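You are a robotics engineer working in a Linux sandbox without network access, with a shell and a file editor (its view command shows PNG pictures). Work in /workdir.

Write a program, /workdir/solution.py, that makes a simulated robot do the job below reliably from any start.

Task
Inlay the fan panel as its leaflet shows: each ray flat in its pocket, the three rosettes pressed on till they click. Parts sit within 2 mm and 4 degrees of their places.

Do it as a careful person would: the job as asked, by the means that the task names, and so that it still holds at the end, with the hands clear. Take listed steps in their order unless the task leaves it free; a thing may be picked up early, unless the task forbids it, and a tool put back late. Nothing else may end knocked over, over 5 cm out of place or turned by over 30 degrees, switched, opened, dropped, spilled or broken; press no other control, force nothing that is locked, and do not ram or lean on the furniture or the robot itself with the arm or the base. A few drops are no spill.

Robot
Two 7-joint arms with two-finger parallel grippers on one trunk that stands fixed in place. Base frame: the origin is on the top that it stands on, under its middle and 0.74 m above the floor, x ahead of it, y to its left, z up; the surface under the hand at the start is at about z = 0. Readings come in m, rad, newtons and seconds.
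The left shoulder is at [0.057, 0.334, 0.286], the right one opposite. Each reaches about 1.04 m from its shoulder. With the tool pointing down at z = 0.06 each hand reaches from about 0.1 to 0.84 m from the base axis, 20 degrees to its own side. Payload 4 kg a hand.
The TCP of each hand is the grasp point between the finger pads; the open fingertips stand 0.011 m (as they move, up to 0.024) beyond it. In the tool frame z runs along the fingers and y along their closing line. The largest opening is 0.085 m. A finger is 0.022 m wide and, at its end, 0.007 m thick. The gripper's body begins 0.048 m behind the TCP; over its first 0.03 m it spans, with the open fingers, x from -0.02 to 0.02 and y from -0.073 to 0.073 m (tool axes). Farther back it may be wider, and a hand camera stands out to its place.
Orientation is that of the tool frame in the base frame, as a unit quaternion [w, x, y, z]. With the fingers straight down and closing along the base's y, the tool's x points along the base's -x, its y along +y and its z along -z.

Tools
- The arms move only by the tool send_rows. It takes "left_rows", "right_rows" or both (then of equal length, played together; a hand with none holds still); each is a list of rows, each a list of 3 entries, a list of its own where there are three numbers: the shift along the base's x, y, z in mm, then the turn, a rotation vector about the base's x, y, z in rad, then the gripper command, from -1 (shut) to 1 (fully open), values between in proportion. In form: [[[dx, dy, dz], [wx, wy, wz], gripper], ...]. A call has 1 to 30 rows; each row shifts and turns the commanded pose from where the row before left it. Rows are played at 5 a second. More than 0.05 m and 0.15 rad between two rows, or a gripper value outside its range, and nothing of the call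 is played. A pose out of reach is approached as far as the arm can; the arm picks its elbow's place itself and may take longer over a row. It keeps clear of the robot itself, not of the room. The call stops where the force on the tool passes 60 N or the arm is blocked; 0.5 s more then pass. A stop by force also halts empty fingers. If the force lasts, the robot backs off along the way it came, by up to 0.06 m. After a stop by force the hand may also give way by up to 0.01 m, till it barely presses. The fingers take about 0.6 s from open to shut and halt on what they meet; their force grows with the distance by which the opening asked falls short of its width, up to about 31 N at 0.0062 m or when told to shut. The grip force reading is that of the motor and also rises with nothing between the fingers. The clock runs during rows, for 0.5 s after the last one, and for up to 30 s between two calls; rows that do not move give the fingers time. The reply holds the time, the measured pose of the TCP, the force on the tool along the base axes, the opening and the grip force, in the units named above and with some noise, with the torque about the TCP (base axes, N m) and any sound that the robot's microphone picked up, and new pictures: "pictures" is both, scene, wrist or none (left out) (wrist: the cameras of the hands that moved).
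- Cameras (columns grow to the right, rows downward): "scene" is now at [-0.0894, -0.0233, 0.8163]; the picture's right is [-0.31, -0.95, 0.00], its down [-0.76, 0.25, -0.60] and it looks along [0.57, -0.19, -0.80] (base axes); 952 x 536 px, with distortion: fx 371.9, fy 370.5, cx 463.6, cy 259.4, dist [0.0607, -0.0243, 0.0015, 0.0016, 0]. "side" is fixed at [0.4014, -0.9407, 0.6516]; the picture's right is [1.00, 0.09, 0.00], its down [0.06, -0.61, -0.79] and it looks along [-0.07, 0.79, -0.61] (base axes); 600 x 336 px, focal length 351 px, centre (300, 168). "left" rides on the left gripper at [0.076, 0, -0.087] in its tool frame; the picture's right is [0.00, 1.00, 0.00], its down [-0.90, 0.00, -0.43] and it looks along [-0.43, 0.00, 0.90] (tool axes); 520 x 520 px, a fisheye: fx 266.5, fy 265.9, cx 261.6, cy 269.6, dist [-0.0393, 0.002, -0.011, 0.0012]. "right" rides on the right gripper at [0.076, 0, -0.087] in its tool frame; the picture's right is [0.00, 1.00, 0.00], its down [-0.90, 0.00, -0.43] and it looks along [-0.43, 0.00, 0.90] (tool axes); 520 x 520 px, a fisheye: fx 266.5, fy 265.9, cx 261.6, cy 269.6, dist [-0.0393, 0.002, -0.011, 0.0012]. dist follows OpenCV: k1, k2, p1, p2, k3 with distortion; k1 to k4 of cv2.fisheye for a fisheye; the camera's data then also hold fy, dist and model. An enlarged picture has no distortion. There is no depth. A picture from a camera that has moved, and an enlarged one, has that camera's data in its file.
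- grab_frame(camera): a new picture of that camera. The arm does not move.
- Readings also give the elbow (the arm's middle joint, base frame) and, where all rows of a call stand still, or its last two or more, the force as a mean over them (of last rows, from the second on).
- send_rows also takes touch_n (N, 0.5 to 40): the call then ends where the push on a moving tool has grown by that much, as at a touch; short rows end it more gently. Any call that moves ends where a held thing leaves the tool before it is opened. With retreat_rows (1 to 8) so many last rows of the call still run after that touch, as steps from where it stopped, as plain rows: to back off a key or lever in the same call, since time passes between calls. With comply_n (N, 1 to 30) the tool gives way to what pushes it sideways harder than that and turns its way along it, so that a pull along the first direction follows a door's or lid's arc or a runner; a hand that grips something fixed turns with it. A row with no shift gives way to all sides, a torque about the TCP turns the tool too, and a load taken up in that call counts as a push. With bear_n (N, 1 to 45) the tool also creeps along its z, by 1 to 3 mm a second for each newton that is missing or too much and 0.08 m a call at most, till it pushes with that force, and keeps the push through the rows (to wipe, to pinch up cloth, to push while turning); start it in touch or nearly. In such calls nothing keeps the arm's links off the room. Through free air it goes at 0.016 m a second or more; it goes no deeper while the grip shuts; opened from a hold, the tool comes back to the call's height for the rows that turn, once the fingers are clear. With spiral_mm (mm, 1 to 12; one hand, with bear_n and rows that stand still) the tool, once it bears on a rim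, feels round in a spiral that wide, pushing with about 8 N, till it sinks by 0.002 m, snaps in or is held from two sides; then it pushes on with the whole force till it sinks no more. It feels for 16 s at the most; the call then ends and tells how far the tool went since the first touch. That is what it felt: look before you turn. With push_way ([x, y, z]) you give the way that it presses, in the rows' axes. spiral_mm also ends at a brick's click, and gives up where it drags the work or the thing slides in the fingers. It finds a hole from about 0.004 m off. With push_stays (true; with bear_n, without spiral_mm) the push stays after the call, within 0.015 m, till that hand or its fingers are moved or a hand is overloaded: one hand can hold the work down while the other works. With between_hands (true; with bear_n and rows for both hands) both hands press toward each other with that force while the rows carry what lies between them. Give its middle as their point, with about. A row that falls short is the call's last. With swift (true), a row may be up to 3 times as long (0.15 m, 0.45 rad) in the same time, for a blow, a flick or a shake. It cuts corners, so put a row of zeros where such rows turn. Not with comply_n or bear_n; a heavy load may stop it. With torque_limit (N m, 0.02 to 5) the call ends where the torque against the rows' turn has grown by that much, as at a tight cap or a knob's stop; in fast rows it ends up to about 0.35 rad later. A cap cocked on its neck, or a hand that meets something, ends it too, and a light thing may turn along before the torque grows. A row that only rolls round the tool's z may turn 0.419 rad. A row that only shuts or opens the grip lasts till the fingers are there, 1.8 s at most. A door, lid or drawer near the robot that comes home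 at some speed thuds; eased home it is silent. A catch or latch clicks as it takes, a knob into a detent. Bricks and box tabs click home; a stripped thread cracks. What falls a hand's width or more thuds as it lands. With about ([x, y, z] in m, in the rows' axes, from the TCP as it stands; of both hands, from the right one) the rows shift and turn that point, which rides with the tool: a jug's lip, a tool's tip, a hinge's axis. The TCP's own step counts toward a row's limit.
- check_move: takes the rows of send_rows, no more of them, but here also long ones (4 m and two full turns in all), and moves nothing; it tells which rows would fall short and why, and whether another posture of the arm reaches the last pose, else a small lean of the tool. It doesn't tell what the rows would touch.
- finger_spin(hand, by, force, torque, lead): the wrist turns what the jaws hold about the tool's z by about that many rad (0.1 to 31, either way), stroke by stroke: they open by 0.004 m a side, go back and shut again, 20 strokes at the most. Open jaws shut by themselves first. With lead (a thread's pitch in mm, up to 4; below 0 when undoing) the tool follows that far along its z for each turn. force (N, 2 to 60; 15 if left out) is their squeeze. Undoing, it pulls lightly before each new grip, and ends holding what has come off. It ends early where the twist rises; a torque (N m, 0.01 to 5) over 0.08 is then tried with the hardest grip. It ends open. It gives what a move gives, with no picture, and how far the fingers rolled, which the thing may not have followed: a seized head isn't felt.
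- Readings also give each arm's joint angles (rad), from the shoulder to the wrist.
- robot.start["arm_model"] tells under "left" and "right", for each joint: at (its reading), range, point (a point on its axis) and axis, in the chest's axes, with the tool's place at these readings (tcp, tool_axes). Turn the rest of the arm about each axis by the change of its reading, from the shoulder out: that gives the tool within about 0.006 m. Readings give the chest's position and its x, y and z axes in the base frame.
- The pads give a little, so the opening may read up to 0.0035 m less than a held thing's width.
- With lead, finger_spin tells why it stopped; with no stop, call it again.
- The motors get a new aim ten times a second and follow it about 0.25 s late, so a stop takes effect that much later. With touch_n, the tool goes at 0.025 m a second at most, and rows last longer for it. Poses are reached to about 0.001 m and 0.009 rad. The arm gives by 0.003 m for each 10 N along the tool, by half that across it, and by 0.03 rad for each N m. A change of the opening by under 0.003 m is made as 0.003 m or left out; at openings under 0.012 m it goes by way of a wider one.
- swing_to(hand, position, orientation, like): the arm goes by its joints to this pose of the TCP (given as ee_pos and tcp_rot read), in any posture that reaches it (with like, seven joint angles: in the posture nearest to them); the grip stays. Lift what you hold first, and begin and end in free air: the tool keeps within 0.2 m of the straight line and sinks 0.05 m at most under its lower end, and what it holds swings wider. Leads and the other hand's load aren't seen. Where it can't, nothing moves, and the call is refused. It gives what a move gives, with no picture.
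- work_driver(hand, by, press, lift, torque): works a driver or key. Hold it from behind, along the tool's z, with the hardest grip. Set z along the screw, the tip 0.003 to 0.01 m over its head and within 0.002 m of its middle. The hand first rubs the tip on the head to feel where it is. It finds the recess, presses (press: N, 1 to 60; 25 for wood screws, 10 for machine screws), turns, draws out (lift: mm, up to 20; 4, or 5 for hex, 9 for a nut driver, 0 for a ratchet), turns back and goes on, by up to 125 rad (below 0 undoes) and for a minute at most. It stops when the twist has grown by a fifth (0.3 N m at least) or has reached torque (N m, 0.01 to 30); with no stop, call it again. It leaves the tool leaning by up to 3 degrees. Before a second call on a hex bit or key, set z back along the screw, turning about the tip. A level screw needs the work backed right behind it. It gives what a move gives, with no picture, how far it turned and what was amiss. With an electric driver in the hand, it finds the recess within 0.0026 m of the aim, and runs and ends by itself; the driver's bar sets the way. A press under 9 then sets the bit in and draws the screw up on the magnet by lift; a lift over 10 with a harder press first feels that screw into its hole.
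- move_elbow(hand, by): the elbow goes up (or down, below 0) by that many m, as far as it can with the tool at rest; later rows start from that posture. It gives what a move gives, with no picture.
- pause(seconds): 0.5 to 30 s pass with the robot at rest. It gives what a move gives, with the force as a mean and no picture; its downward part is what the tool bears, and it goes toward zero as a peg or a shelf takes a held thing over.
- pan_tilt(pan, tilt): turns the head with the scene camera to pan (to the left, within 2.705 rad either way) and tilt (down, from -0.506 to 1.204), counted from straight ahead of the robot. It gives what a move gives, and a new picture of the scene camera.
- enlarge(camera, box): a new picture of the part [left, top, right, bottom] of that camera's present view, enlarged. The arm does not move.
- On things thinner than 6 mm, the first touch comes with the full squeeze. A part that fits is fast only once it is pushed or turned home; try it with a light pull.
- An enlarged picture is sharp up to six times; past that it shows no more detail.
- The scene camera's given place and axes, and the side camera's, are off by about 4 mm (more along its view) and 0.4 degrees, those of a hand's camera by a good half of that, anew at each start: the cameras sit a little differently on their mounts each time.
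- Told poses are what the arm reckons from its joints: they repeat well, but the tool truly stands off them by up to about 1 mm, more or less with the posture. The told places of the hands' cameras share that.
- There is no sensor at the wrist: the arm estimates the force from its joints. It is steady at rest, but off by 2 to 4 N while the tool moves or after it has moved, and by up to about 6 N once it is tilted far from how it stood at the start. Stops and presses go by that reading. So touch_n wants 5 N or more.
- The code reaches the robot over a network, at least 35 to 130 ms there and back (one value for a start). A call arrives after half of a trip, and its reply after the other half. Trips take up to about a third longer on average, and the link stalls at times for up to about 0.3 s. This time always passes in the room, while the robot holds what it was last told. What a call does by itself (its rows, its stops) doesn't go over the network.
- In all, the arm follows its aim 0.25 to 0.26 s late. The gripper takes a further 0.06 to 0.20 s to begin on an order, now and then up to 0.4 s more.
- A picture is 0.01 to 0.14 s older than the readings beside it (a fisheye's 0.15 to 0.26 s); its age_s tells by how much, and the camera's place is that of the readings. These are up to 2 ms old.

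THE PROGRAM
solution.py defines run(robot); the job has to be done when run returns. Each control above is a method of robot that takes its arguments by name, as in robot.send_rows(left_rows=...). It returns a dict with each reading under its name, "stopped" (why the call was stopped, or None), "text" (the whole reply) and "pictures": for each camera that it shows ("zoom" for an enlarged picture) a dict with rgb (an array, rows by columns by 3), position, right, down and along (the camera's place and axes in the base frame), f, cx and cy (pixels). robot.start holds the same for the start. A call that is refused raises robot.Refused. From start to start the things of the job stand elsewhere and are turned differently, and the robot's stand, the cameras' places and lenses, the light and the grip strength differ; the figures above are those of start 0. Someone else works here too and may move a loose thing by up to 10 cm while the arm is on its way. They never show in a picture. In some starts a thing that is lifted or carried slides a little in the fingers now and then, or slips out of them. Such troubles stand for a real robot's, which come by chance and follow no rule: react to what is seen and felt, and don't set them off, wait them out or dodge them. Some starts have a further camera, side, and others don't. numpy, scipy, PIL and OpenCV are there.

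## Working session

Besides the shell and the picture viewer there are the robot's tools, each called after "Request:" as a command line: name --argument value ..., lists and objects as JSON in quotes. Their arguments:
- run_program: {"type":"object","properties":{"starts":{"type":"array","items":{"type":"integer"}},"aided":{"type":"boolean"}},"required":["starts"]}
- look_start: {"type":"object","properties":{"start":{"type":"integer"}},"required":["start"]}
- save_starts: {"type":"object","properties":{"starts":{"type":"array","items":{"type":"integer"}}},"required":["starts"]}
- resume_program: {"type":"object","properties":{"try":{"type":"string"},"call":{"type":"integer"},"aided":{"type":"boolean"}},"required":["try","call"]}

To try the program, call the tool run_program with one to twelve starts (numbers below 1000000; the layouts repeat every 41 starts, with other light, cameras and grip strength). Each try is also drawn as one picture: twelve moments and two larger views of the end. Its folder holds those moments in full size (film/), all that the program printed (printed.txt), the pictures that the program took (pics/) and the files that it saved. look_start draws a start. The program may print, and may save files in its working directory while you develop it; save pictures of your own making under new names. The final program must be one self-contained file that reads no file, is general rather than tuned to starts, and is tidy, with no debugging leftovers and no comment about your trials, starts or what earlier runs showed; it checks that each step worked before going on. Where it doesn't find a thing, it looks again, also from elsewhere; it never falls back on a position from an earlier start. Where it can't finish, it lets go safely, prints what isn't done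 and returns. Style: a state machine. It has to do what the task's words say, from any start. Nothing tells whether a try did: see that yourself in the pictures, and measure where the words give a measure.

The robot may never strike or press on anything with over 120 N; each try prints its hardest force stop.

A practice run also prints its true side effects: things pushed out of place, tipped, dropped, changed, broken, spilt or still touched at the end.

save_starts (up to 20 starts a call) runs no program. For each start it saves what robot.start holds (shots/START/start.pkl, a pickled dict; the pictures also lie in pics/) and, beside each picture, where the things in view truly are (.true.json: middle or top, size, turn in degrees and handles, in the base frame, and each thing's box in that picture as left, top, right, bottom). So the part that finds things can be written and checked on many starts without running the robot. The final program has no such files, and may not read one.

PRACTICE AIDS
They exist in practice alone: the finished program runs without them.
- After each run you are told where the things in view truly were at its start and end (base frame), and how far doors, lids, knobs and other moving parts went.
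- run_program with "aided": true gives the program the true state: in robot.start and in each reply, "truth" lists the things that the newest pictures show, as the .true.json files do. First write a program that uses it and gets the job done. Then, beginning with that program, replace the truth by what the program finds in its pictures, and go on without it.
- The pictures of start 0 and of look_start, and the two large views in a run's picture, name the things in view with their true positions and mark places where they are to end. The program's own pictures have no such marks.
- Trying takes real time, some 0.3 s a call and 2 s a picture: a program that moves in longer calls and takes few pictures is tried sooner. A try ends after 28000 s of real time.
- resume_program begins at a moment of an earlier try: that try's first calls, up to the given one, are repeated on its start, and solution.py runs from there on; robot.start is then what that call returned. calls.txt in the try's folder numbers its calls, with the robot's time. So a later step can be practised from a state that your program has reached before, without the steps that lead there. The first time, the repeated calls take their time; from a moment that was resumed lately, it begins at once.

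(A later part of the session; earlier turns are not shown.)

```bash
cd /workdir && sed -n 1,520p main.py
```

```text
"""Inlay the fan panel: nine rays into their pockets, then three rosettes onto their pegs.

Everything is found with the hand cameras, by fitting the known shapes to the edges in a picture.
A held part and the panel are measured from the same camera place, so that the errors of arm and
camera cancel where it counts. Lengths are in mm, angles in rad, poses are 4 x 4 matrices.
"""
from contextlib import suppress
from dataclasses import dataclass
from functools import partial
from itertools import product

import cv2
import numpy as np
from numpy.linalg import inv, norm
from scipy.optimize import least_squares, linear_sum_assignment
from scipy.spatial.transform import Rotation


# ------------------------------------------------------------------ geometry

def frame(shift=(0, 0, 0), turn=(0, 0, 0)):
    pose = np.eye(4)
    pose[:3, :3] = Rotation.from_rotvec(turn).as_matrix()
    pose[:3, 3] = shift
    return pose


def level(x=0, y=0, z=0, yaw=0):
    return frame((x, y, z), (0, 0, yaw))


def raised(pose, by):
    return level(z=by) @ pose


def put(pose, points):
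    return np.asarray(points, float) @ pose[:3, :3].T + pose[:3, 3]


def turn_of(pose):
    return Rotation.from_matrix(pose[:3, :3]).as_rotvec()


def yaw_of(pose):
    return np.arctan2(pose[1, 0], pose[0, 0])


def tilt_of(pose):
    return np.arccos(np.clip(pose[2, 2], -1, 1))


def toppled(pose):
    return tilt_of(pose) > np.radians(35)


def wrap(angle, period=2 * np.pi):
    return (angle + period / 2) % period - period / 2


def gap(a, b):
    """Distance and angle between two poses."""
    between = inv(a) @ b
    return norm(between[:3, 3]), norm(turn_of(between))


def blend(a, b, share):
    """The pose that lies this share of the way from a to b."""
    between = inv(a) @ b
    return a @ frame(share * between[:3, 3], share * turn_of(between))


def circle(x, y, radius, count=32):
    angles = np.arange(count) * 2 * np.pi / count
    return np.c_[x + radius * np.cos(angles), y + radius * np.sin(angles)]


def mirrored(half):
    """Anticlockwise outline from its lower half, given from the left end to the right end."""
    half = np.array(half, float)
    return np.vstack([half, half[-2:0:-1] * (1, -1)])


def inset(outline, by):
    side = np.roll(outline, -1, 0) - outline
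    after = side[:, ::-1] * (-1, 1) / norm(side, axis=1, keepdims=True)
    before = np.roll(after, 1, 0)
    return outline + by * (after + before) / (1 + (after * before).sum(1, keepdims=True))


def layers(*rings):
    """Corners of a convex solid from its (outline, height) rings."""
    return np.vstack([np.c_[outline, np.full(len(outline), z)] for outline, z in rings])


def block(xs, ys, zs):
    return np.array([(x, y, z) for x in np.linspace(*xs, 3) for y in np.linspace(*ys, 3) for z in zs])


def along_sides(corners, counts):
    """Points and directions along a closed line, so many on each of its sides."""
    sides = np.roll(corners, -1, 0) - corners
    index = np.repeat(np.arange(len(corners)), counts)
    share = (np.arange(len(index)) - (np.cumsum(counts) - counts)[index] + 0.5) / counts[index]
    return corners[index] + share[:, None] * sides[index], sides[index]


ANY, DARKER_INSIDE, NEW_MATERIAL = range(3)     # what marks an edge in a picture
EDGE = np.dtype([("point", float, 3), ("direction", float, 3), ("kind", int), ("wall", float), ("weight", float),
                 ("hue", float, 2), ("hue_range", float)])


def edge_samples(points, directions, kind, wall=0.0, weight=1.0, hue=np.nan, hue_range=1.0):
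    """Points on an edge; wall is the height of a face that rises from it to a second edge, hue that of its body."""
    samples = np.zeros(len(points), EDGE)
    for name, value in zip(EDGE.names, (points, directions, kind, wall, weight, hue, hue_range)):
        samples[name] = value
    return samples


# ------------------------------------------------------------------ the kit

DOWN = np.diag([-1.0, 1.0, -1.0, 1.0])      # the tool pointing down, at no yaw
FINGERTIP = np.array([(-11, 0, 24), (11, 0, 24)], float)      # its corners when shut, in the tool's frame
LEANS = (0, 5, -5, 10, -10, 15, -15, 20, -20, 26, -26, 32, 38, 44)      # degrees; the camera rises with them
PINCH_SLACK = np.radians(25)                # by this much the fingers themselves turn a rim that they pinch
LAY_ROLL = np.radians(48)                   # a pinched part that leans so far falls onto its underside
PART_HEIGHT = 23.0
BOARD_TOP, POCKET_FLOOR, PANEL_TOP, HUB_TOP, PEG_HEIGHT = 9.0, 20.0, 27.0, 32.0, 10.0


def tips_at(tool, x, z):
    """The tool, shifted till its shut fingertips stand over (x, 0) and reach down to z."""
    tips = put(tool, FINGERTIP)
    return frame((x - tips[:, 0].mean(), -tips[:, 1].mean(), z - tips[:, 2].min())) @ tool


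@dataclass(eq=False)
class Shape:
    """A part in its own frame, whose origin is the middle of its underside."""
    name: str
    outline: np.ndarray
    body: list              # convex solids
    wall: float             # the height of the body's upright side
    handle: np.ndarray      # the ridge or boss that the fingers take
    width: float            # of the handle where it is taken
    shoulder: float         # the height down to which the fingertips may go
    entry: float            # how far over its home it first meets the panel
    petals: int             # 1 for a ray
    topple: float           # its tilt where it lies on handle and rim
    hue_range: float        # how far sheen and shade shift the hue over its face

    @property
    def half_width(self):
        return self.outline[:, 1].max()

    def edges(self, view, pose):
        """Samples of the silhouettes of body and handle."""
        solids = self.body + [self.handle]
        covered = view.cover([put(pose, solid) for solid in solids])
        from_top = put(inv(pose), view.pose[:3, 3])[2] > 0
        hue = view.median(view.hues, self.face(pose))
        found = []
        for solid in solids:
            pixels = view.pixels(put(pose, solid))
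            hull = cv2.convexHull(pixels.astype(np.float32), returnPoints=False)[:, 0]
            lengths = norm(np.roll(pixels[hull], -1, 0) - pixels[hull], axis=1)
            points, directions = along_sides(solid[hull], np.ceil(lengths / 5).astype(int).clip(0, 150))
            at, outward = view.across(pose, points, directions)
            outer = view.pick(covered, at + 2.5 * outward) == 0
            samples = edge_samples(points, directions, np.where(outer, NEW_MATERIAL, ANY),
                                   (self.wall - points[:, 2]).clip(0), np.where(outer, 1.0, 0.4), hue, self.hue_range)
            found.append(samples[points[:, 2] > self.shoulder + 4 if solid is self.handle and from_top else outer])
        return np.concatenate(found)

    def solids(self, pose):
        return [put(pose, solid) for solid in self.body + [self.handle]]

    def face(self, pose):
        """Spots all over the part's face."""
        return put(pose, layers(*[(self.outline * share, 10) for share in (0.2, 0.35, 0.5, 0.65, 0.8)]))

    def lowest(self, pose):
        return np.vstack(self.solids(pose))[:, 2].min()

    def resting(self, pose):
        """The ways in which the part may rest about this pose: upright first, then toppled to each side."""
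        middle = (0, 0, PART_HEIGHT / 3)
        axes = circle(0, 0, self.topple, 2 if self.petals == 1 else 8)
        for x, y in [(0, 0), *axes]:
            turned = level(yaw=yaw_of(pose)) @ frame(turn=(x, y, 0))
            shift = put(pose, middle) - put(turned, middle)
            yield level(*shift[:2], self.lowest(pose) - self.lowest(turned)) @ turned

    def apart(self, pose, other):
        """The most by which the outline at one pose stands beside that at another, seen from above."""
        rim = layers((self.outline, 0))
        return norm((put(pose, rim) - put(other, rim))[:, :2], axis=1).max()

    def grips(self):
        """(lean in degrees, pose of the tool in the part's frame) for each way to take the handle.

        The fingers stand in line with a rosette's petals: set askew, they would turn it as they press.
        """
        for heading, lean in product(np.linspace(0, 2 * np.pi, max(self.petals, 2), endpoint=False), LEANS):
            tool = level(yaw=heading) @ frame(turn=(0, np.radians(lean), 0)) @ DOWN
            along = 0 if self.petals > 1 else np.clip(18 + 50 * tool[0, 2], 18, 36)
            yield lean, tips_at(tool, along, self.shoulder)


def ray_shape():
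    outline = mirrored([(-62.5, 0), (-57.95, -5.36), (36.35, -21.97), (54.6, -17.1), (62.5, 0)])
    plate = layers((inset(outline, 1.2), 0), (outline, 2), (outline, 10), (inset(outline, 1.6), 12))
    ridge = layers(*[(circle(x, 0, radius - less, 12), z) for x, radius in ((-21.5, 5.5), (38.2, 10.5))
                     for z, less in ((12, 0), (20.3, 0), (22, 0.4), (PART_HEIGHT, 3))])
    return Shape("ray", outline, [plate], 10, ridge, width=20, shoulder=12.5, entry=PANEL_TOP - POCKET_FLOOR,
                 petals=1, topple=np.radians(136), hue_range=0.1)


def rosette_shape(name, petals, radii, boss, topple):
    angles = np.linspace(-1, 1, 9) * np.pi / petals
    radii = np.r_[radii[:0:-1], radii]
    rims = [np.c_[radii * np.cos(angles + turn), radii * np.sin(angles + turn)]
            for turn in np.arange(petals) * 2 * np.pi / petals]
    wedges = [np.vstack([rim, np.roll(rim[[0, -1]], 1, 0) * -0.2]) for rim in rims]
    knob = layers(*[(circle(0, 0, boss * share), z)
                    for z, share in ((4.5, 1), (17.6, 1), (21, 0.72), (PART_HEIGHT, 0.35))])
    return Shape(name, np.vstack(rims), [layers((wedge, 0), (wedge, 4.5)) for wedge in wedges], 4.5, knob,
                 width=2 * boss, shoulder=9.0, entry=PEG_HEIGHT, petals=petals, topple=np.radians(topple),
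                 hue_range=0.2)


RAY = ray_shape()
LARGE = rosette_shape("large rosette", 12, [47.1, 46.7, 45.5, 43.6, 41.5], boss=15.0, topple=155)
SMALL = rosette_shape("small rosette", 8, [21.15, 20.95, 20.4, 19.6, 18.6], boss=9.6, topple=128)

# The panel's frame has its origin on the table under the hub; the fan opens toward +y.
POCKET_ANGLES = np.radians(np.arange(10, 180, 20))
POCKET = mirrored([(36.44, 0), (41.38, -5.84), (136.11, -22.51), (154.61, -17.49), (162.8, 0)])
PANEL_OUTLINE = np.vstack([circle(0, 0, 176, 120)[:61], [(-184, 0), (-184, -52), (184, -52), (184, 0)]])
PANEL_MIDDLE = (0, 60, PANEL_TOP)


def rim_samples(corners, kind):
    lengths = norm(np.roll(corners, -1, 0) - corners, axis=1)
    return edge_samples(*along_sides(corners, np.ceil(lengths / 3).astype(int)), kind)


POCKET_RIMS = [rim_samples(put(level(yaw=angle), layers((POCKET, PANEL_TOP))), DARKER_INSIDE)
               for angle in POCKET_ANGLES]
HUB_RIM = rim_samples(layers((circle(0, 0, 30, 48), HUB_TOP)), ANY)
PANEL_RIM = rim_samples(layers((PANEL_OUTLINE, PANEL_TOP)), NEW_MATERIAL)


def panel_edges(view, pose, inlaid=()):
    """Samples of the rims of hub and pockets and of the panel's silhouette, where no inlaid part hides them."""
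    rim = PANEL_RIM.copy()
    facing = np.cross(rim["direction"], put(inv(pose), view.pose[:3, 3]) - rim["point"])[:, 2] < 0
    rim["point"][facing, 2], rim["wall"][facing] = 0, PANEL_TOP
    samples = np.concatenate(POCKET_RIMS + [HUB_RIM, rim])
    hidden = view.cover([solid for place in inlaid for solid in place.shape.solids(pose @ place.pose)], margin=2)
    return samples[view.pick(hidden, view.pixels(put(pose, samples["point"]))) == 0]


@dataclass(eq=False)
class Place:
    """Where a part belongs, in the panel's frame."""
    name: str
    step: int               # in the leaflet
    shape: Shape
    wood: str
    pose: np.ndarray
    filled: bool = False
    attempts: int = 0

    def poses(self, panel):
        """The poses of the part at home, one for each petal that may point along the panel."""
        petals = self.shape.petals
        return [panel @ self.pose @ level(yaw=2 * np.pi * k / petals) for k in range(petals)]

    def miss(self, panel, pose):
        """How far a part at this pose is from home: sideways, upward, and its angle."""
        home = min(self.poses(panel), key=lambda home: gap(home, pose)[1])
        off = inv(home) @ pose
        return norm(off[:2, 3]), off[2, 3], norm(turn_of(off))


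def leaflet_places():
    woods = "walnut lime cherry lime walnut lime cherry lime walnut".split()
    steps = {"walnut": 2, "cherry": 3, "lime": 4}
    places = [Place(f"{wood} ray in pocket {k + 1}", steps[wood], RAY, wood,
                    level(yaw=angle) @ level(99.7, 0, POCKET_FLOOR))
              for k, (wood, angle) in enumerate(zip(woods, POCKET_ANGLES))]
    places.append(Place("large rosette", 5, LARGE, "cherry", level(0, 0, HUB_TOP)))
    places += [Place(f"{side} small rosette", 6, SMALL, "walnut", level(x, -27, PANEL_TOP))
               for side, x in (("right", 158), ("left", -158))]
    return places


@dataclass(eq=False)
class Part:
    shape: Shape
    wood: str
    pose: np.ndarray
    support: float = 0.0    # the share of its outline that the picture bore out
    missed: bool = False    # whether the fingers failed to take its handle

    def pinches(self, bed):
        """For a toppled part: (lean, tool at its raised rim, tool that lays it on the bed) for each way."""
        rim = put(self.pose, layers((self.shape.outline, self.shape.wall / 2)))
        top = rim[rim[:, 2].argmax()]
        at_top = level(*top, np.arctan2(-self.pose[0, 2], self.pose[1, 2]))     # the handle faces its +y
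        along = -put(inv(at_top), self.pose[:3, 3])[0]
        overhang = tilt_of(self.pose) - np.pi / 2
        roll = overhang - np.clip(overhang, -PINCH_SLACK, PINCH_SLACK)
        across, height = self.shape.half_width * np.array([1 - 2 * np.sin(LAY_ROLL), 2 * np.cos(LAY_ROLL)])
        for heading, lean, end in product((0, np.pi), (0, 10, -10, 20), (0, np.pi)):
            tool = level(yaw=heading) @ frame(turn=(0, np.radians(lean), 0)) @ DOWN @ level(z=-12)
            yield (lean, at_top @ frame(turn=(-roll, 0, 0)) @ tool,
                   bed @ level(yaw=end) @ frame((along, across, height), (LAY_ROLL, 0, 0)) @ tool)


# ------------------------------------------------------------------ seeing

# Tones (log green, log red/green, log green/blue), counted from that of the oak panel.
TONES = {"walnut": (-0.7, 0.04, -0.28), "cherry": (-0.35, 0.25, -0.03), "lime": (0.24, -0.12, -0.22),
         "oak": (-0.1, 0.0, 0.0), "shaded oak": (-0.7, 0.05, 0.08), "table": (-0.2, -0.41, -0.28),
         "board": (-0.05, -0.28, -0.5), "paper": (0.5, -0.17, -0.36), "grey": (-1.0, -0.19, -0.39),
         "yellow": (0.1, 0.0, 0.7)}
TONE_SPREAD = (0.35, 0.06, 0.1)
WOODS = {"walnut": ["walnut"], "cherry": ["cherry"], "lime": ["lime", "paper"]}     # bright light bleaches lime
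OPPONENT = np.array([[0.3, 0.5, 0.2], [1.2, -1.2, 0], [0.5, 0.5, -1.0]], np.float32)
NUDGES = [frame(nudge[:3], nudge[3:]) for nudge in 1e-4 * np.eye(6)]
CELL = 3.0                                  # mm for each cell of a view from above


def tones(rgb):
    logs = np.log(np.asarray(rgb, np.float32) + 4)
    return np.stack([logs[..., 1], logs[..., 0] - logs[..., 1], logs[..., 1] - logs[..., 2]], -1)


def unlikeness(seen, material):
    return (((seen - TONES[material]) / TONE_SPREAD) ** 2).sum(-1)


def likeness(rgb, oak):
    """For each material, how likely it is that the colours show it."""
    seen = tones(rgb) - oak
    misfit = np.array([unlikeness(seen, material) for material in TONES])
    weights = np.exp((misfit.min(0) - misfit) / 2)
    return dict(zip(TONES, (weights / weights.sum(0)).astype(np.float32)))


def camera_pose(picture):
    axes = np.array([picture["right"], picture["down"], picture["along"]], float).T
    return frame(1000 * np.array(picture["position"]), Rotation.from_matrix(axes).as_rotvec())


def project(lens, points):
    """Pixels of points that are given in the camera's frame."""
    flat = points[..., :2] / np.maximum(points[..., 2:], 1.0)
    if lens.get("model") == "fisheye":
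        radius = np.maximum(norm(flat, axis=-1, keepdims=True), 1e-9)
        angle = np.arctan(radius).clip(0, 1.25)
        flat = flat / radius * angle * np.polyval([*lens["dist"][::-1], 1], angle ** 2)
    return flat * (lens["f"], lens.get("fy", lens["f"])) + (lens["cx"], lens["cy"])


def gripper_solids(tool, opening):
    """Blocks that hold the fingers and their links at this opening."""
    half = opening / 2
    tip = 24 - 52.5 * (1 - np.sqrt(1 - ((half - 4.8) / 57.15) ** 2))
    blocks = [block((-12, 12), (half - 1, half + 8), (tip - 40, tip + 1)),
              block((-9, 9), (half, half + 15), (tip - 40, tip - 3)),
              block((-15, 15), (half - 1, half + 22), (tip - 52, tip - 32)),
              block((-21, 21), (half / 2 + 5, half / 2 + 28), (-75, tip - 47)),
              block((-21, 21), (half / 2 + 28, half / 2 + 52), (-75, tip - 47)),
              block((-30, 38), (0, 45), (-90, -66))]
    blocks += [corners * (1, -1, 1) for corners in blocks]
    return [put(tool, corners) for corners in blocks]


class View:
    """A picture of a hand camera, with what is known to stand in the way masked out."""

    def __init__(self, picture, hand):
        self.lens = picture
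        self.rgb = np.ascontiguousarray(picture["rgb"])
        self.told = camera_pose(picture)
        self.pose = self.told @ hand.camera_error
        self.inverse = inv(self.pose)
        self.colours = cv2.GaussianBlur(self.rgb.astype(np.float32) @ OPPONENT.T, (0, 0), 0.8)
        self.hues = cv2.GaussianBlur(np.ascontiguousarray(tones(self.rgb)[..., 1:]), (0, 0), 1.1)
        height, width = self.rgb.shape[:2]
        self.clear = np.zeros((height, width), np.uint8)
        self.clear[4:-4, 4:-4] = 1
        if picture.get("model") == "fisheye":
            rows, columns = np.ogrid[:height, :width]
            self.clear[np.hypot(columns - picture["cx"], rows - picture["cy"]) > 0.93 * picture["f"]] = 0
        self.hide(gripper_solids(hand.pose, hand.opening))

    def pixels(self, points):
        return project(self.lens, put(self.inverse, points))

    def pick(self, image, pixels):
        """The image's values at these pixels; 0 outside of it."""
        height, width = image.shape[:2]
        columns, rows = np.rint(pixels).astype(int).T
        inside = (columns >= 0) & (columns < width) & (rows >= 0) & (rows < height)
        return image[rows.clip(0, height - 1), columns.clip(0, width - 1)] * inside

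    def median(self, image, points):
        """The image's median over those of the points that are in sight; NaN if they are too few."""
        pixels = self.pixels(points)
        columns, rows = np.rint(pixels[self.pick(self.clear, pixels) > 0]).astype(int).T
        return np.median(image[rows, columns], 0) if len(rows) >= 5 else np.full(image.shape[2], np.nan)

    def cover(self, solids, margin=0):
        """A mask of the convex solids, grown by so many pixels."""
        mask = np.zeros_like(self.clear)
        for solid in solids:
            hull = cv2.convexHull(np.rint(self.pixels(solid).clip(-4000, 4000) * 4).astype(np.int32))
            cv2.fillConvexPoly(mask, hull, 1, shift=2)
        return cv2.dilate(mask, np.ones((2 * margin + 1,) * 2, np.uint8))

    def hide(self, solids):
        self.clear[self.cover(solids, margin=3) > 0] = 0

    def across(self, pose, points, directions):
        """Where points of a line appear, and the line's normal there."""
        at = self.pixels(put(pose, points))
        step = directions / norm(directions, axis=1, keepdims=True) * 0.05
        tangent = self.pixels(put(pose, points + step)) - at
        return at, tangent[:, ::-1] * (1, -1) / (norm(tangent, axis=1, keepdims=True) + 1e-12)

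    @staticmethod
    def profiles(image, at, normal, offsets):
        """The image's values along each normal, at each of the offsets."""
        tangent = normal[:, ::-1] * (-1, 1)
        grid = (at[:, None, None] + offsets[:, None, None] * normal[:, None, None]
                + np.arange(-2, 3)[:, None] * tangent[:, None, None]).reshape(len(at), -1, 2)
        return cv2.remap(image, grid.astype(np.float32), None, cv2.INTER_CUBIC,
                         borderMode=cv2.BORDER_REPLICATE).reshape(len(at), len(offsets), 5, -1).mean(2)

    def slopes(self, image, at, normal, offsets):
        """The image's change along each normal, at each of the offsets."""
        profile = self.profiles(image, at, normal, np.r_[offsets[0] - 0.5, offsets, offsets[-1] + 0.5])
        return profile[:, 2:] - profile[:, :-2]

    def seek(self, pose, samples, reach):
        """The samples in sight, how each shifts with the pose, and the offset and strength of its edge."""
        at, normal = self.across(pose, samples["point"], samples["direction"])
        seen = self.pick(self.clear, at) > 0
        samples, at, normal = samples[seen], at[seen], normal[seen]
        if len(samples) < 25:
            return None
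        offsets = np.arange(-reach - 0.5, reach + 0.51, 0.5)
        kind = samples["kind"][:, None]
        slope = self.slopes(self.colours, at, normal, offsets)
        size = np.where(kind == DARKER_INSIDE, (-slope[..., 0]).clip(0), norm(slope, axis=2))
        wall_top = self.pixels(put(pose, samples["point"] + samples["wall"][:, None] * (0, 0, 1)))
        hue, second = (norm(self.slopes(self.hues, line, normal, offsets), axis=2) for line in (at, wall_top))
        within = self.profiles(self.hues, at, normal, offsets - 2.5)
        no_wall = ((at - wall_top) * normal).sum(1, keepdims=True) < 2
        foreign = norm(within - samples["hue"][:, None], axis=2) / samples["hue_range"][:, None]
        parting = (hue + np.minimum(second, 2 * hue)) / (1 + np.nan_to_num(foreign * no_wall) ** 4)
        merit = np.where(kind == NEW_MATERIAL, np.sqrt(size) * parting, size)
        before, peak, after = size[:, :-2], size[:, 1:-1], size[:, 2:]
        merit = merit[:, 1:-1] * (peak > before) * (peak >= after) * np.exp(-0.5 * (offsets[1:-1] / reach) ** 2)
        best = np.arange(len(at)), merit.argmax(1)
        fine = 0.25 * (before - after)[best] / np.minimum((before - 2 * peak + after)[best], -1e-6)
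        real = (merit[best] > 0) & ((kind[:, 0] != NEW_MATERIAL) | (hue[:, 1:-1][best] > 0.012))
        shifts = [((self.pixels(put(pose @ nudge, samples["point"])) - at) * normal).sum(1) / 1e-4 for nudge in NUDGES]
        return samples, np.stack(shifts, 1), offsets[1:-1][best[1]] + fine.clip(-0.5, 0.5), peak[best] * real

    def from_above(self, z):
        """The picture laid on the level z: colours, where they count, and each cell's place."""
        span = np.arange(-1.05, 1.05, CELL / (self.pose[2, 3] - z)) * (self.pose[2, 3] - z)
        xs, ys = np.meshgrid(span + self.pose[0, 3], span + self.pose[1, 3])
        places = np.stack([xs, ys, np.full_like(xs, z)], -1)
        grid = self.pixels(places).astype(np.float32)
        rgb = cv2.remap(cv2.GaussianBlur(self.rgb, (0, 0), 0.7), grid, None, cv2.INTER_LINEAR)
        return rgb, cv2.remap(self.clear, grid, None, cv2.INTER_NEAREST).astype(np.float32), places


def fit(views, edges, start, spread, reaches):
    """Move a pose till its edges lie on the pictures', held to the start by the spread of each axis.

    Gives the pose and the share of the visible outline that has an edge under it, in the worst view.
    """
    pose, support = start, 0.0
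    prior = np.diag(1 / np.square(spread, dtype=float))
    for reach in reaches:
        found = [view.seek(pose, edges(view, pose), reach) for view in views]
        if None in found:
            return start, 0.0
        samples, slopes, offset, strength = map(np.concatenate, zip(*found))
        drift = inv(start) @ pose
        pull = prior @ np.r_[drift[:3, 3], turn_of(drift)]
        step = np.zeros(6)
        for scale in np.maximum(reach * np.array([1, 0.5, 0.3, 0.2, 0.2]), 0.4):
            weight = samples["weight"] * (strength / 8).clip(0, 1) / (1 + ((offset - slopes @ step) / scale) ** 2)
            weighted = slopes.T * weight / max(1.0, scale) ** 2
            step = np.linalg.solve(weighted @ slopes + prior, weighted @ offset - pull)
        pose = pose @ frame(step[:3], step[3:])
        support = min(np.average((np.abs(offset - slopes @ step) < 0.9 * len(views)) & (strength > 2.5),
                                 weights=samples["weight"] ** 3) for samples, slopes, offset, strength in found)
    return pose, support


def best_of(fits):
    return max(fits, key=lambda fitted: fitted[1])


def either_way_up(fitter, shape, guess, spread):
    """The fit of a loose part; unless it plainly lies level, each way to rest is tried, and a tilt has to pay."""
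    def merit(fitted):
        pose, support = fitted
        if toppled(pose) and (tilt_of(pose) > np.radians(160) or shape.lowest(pose) < -5):
            return -1.0
        return support - np.clip(0.6 * tilt_of(pose) - 0.02, 0, 0.1)
```

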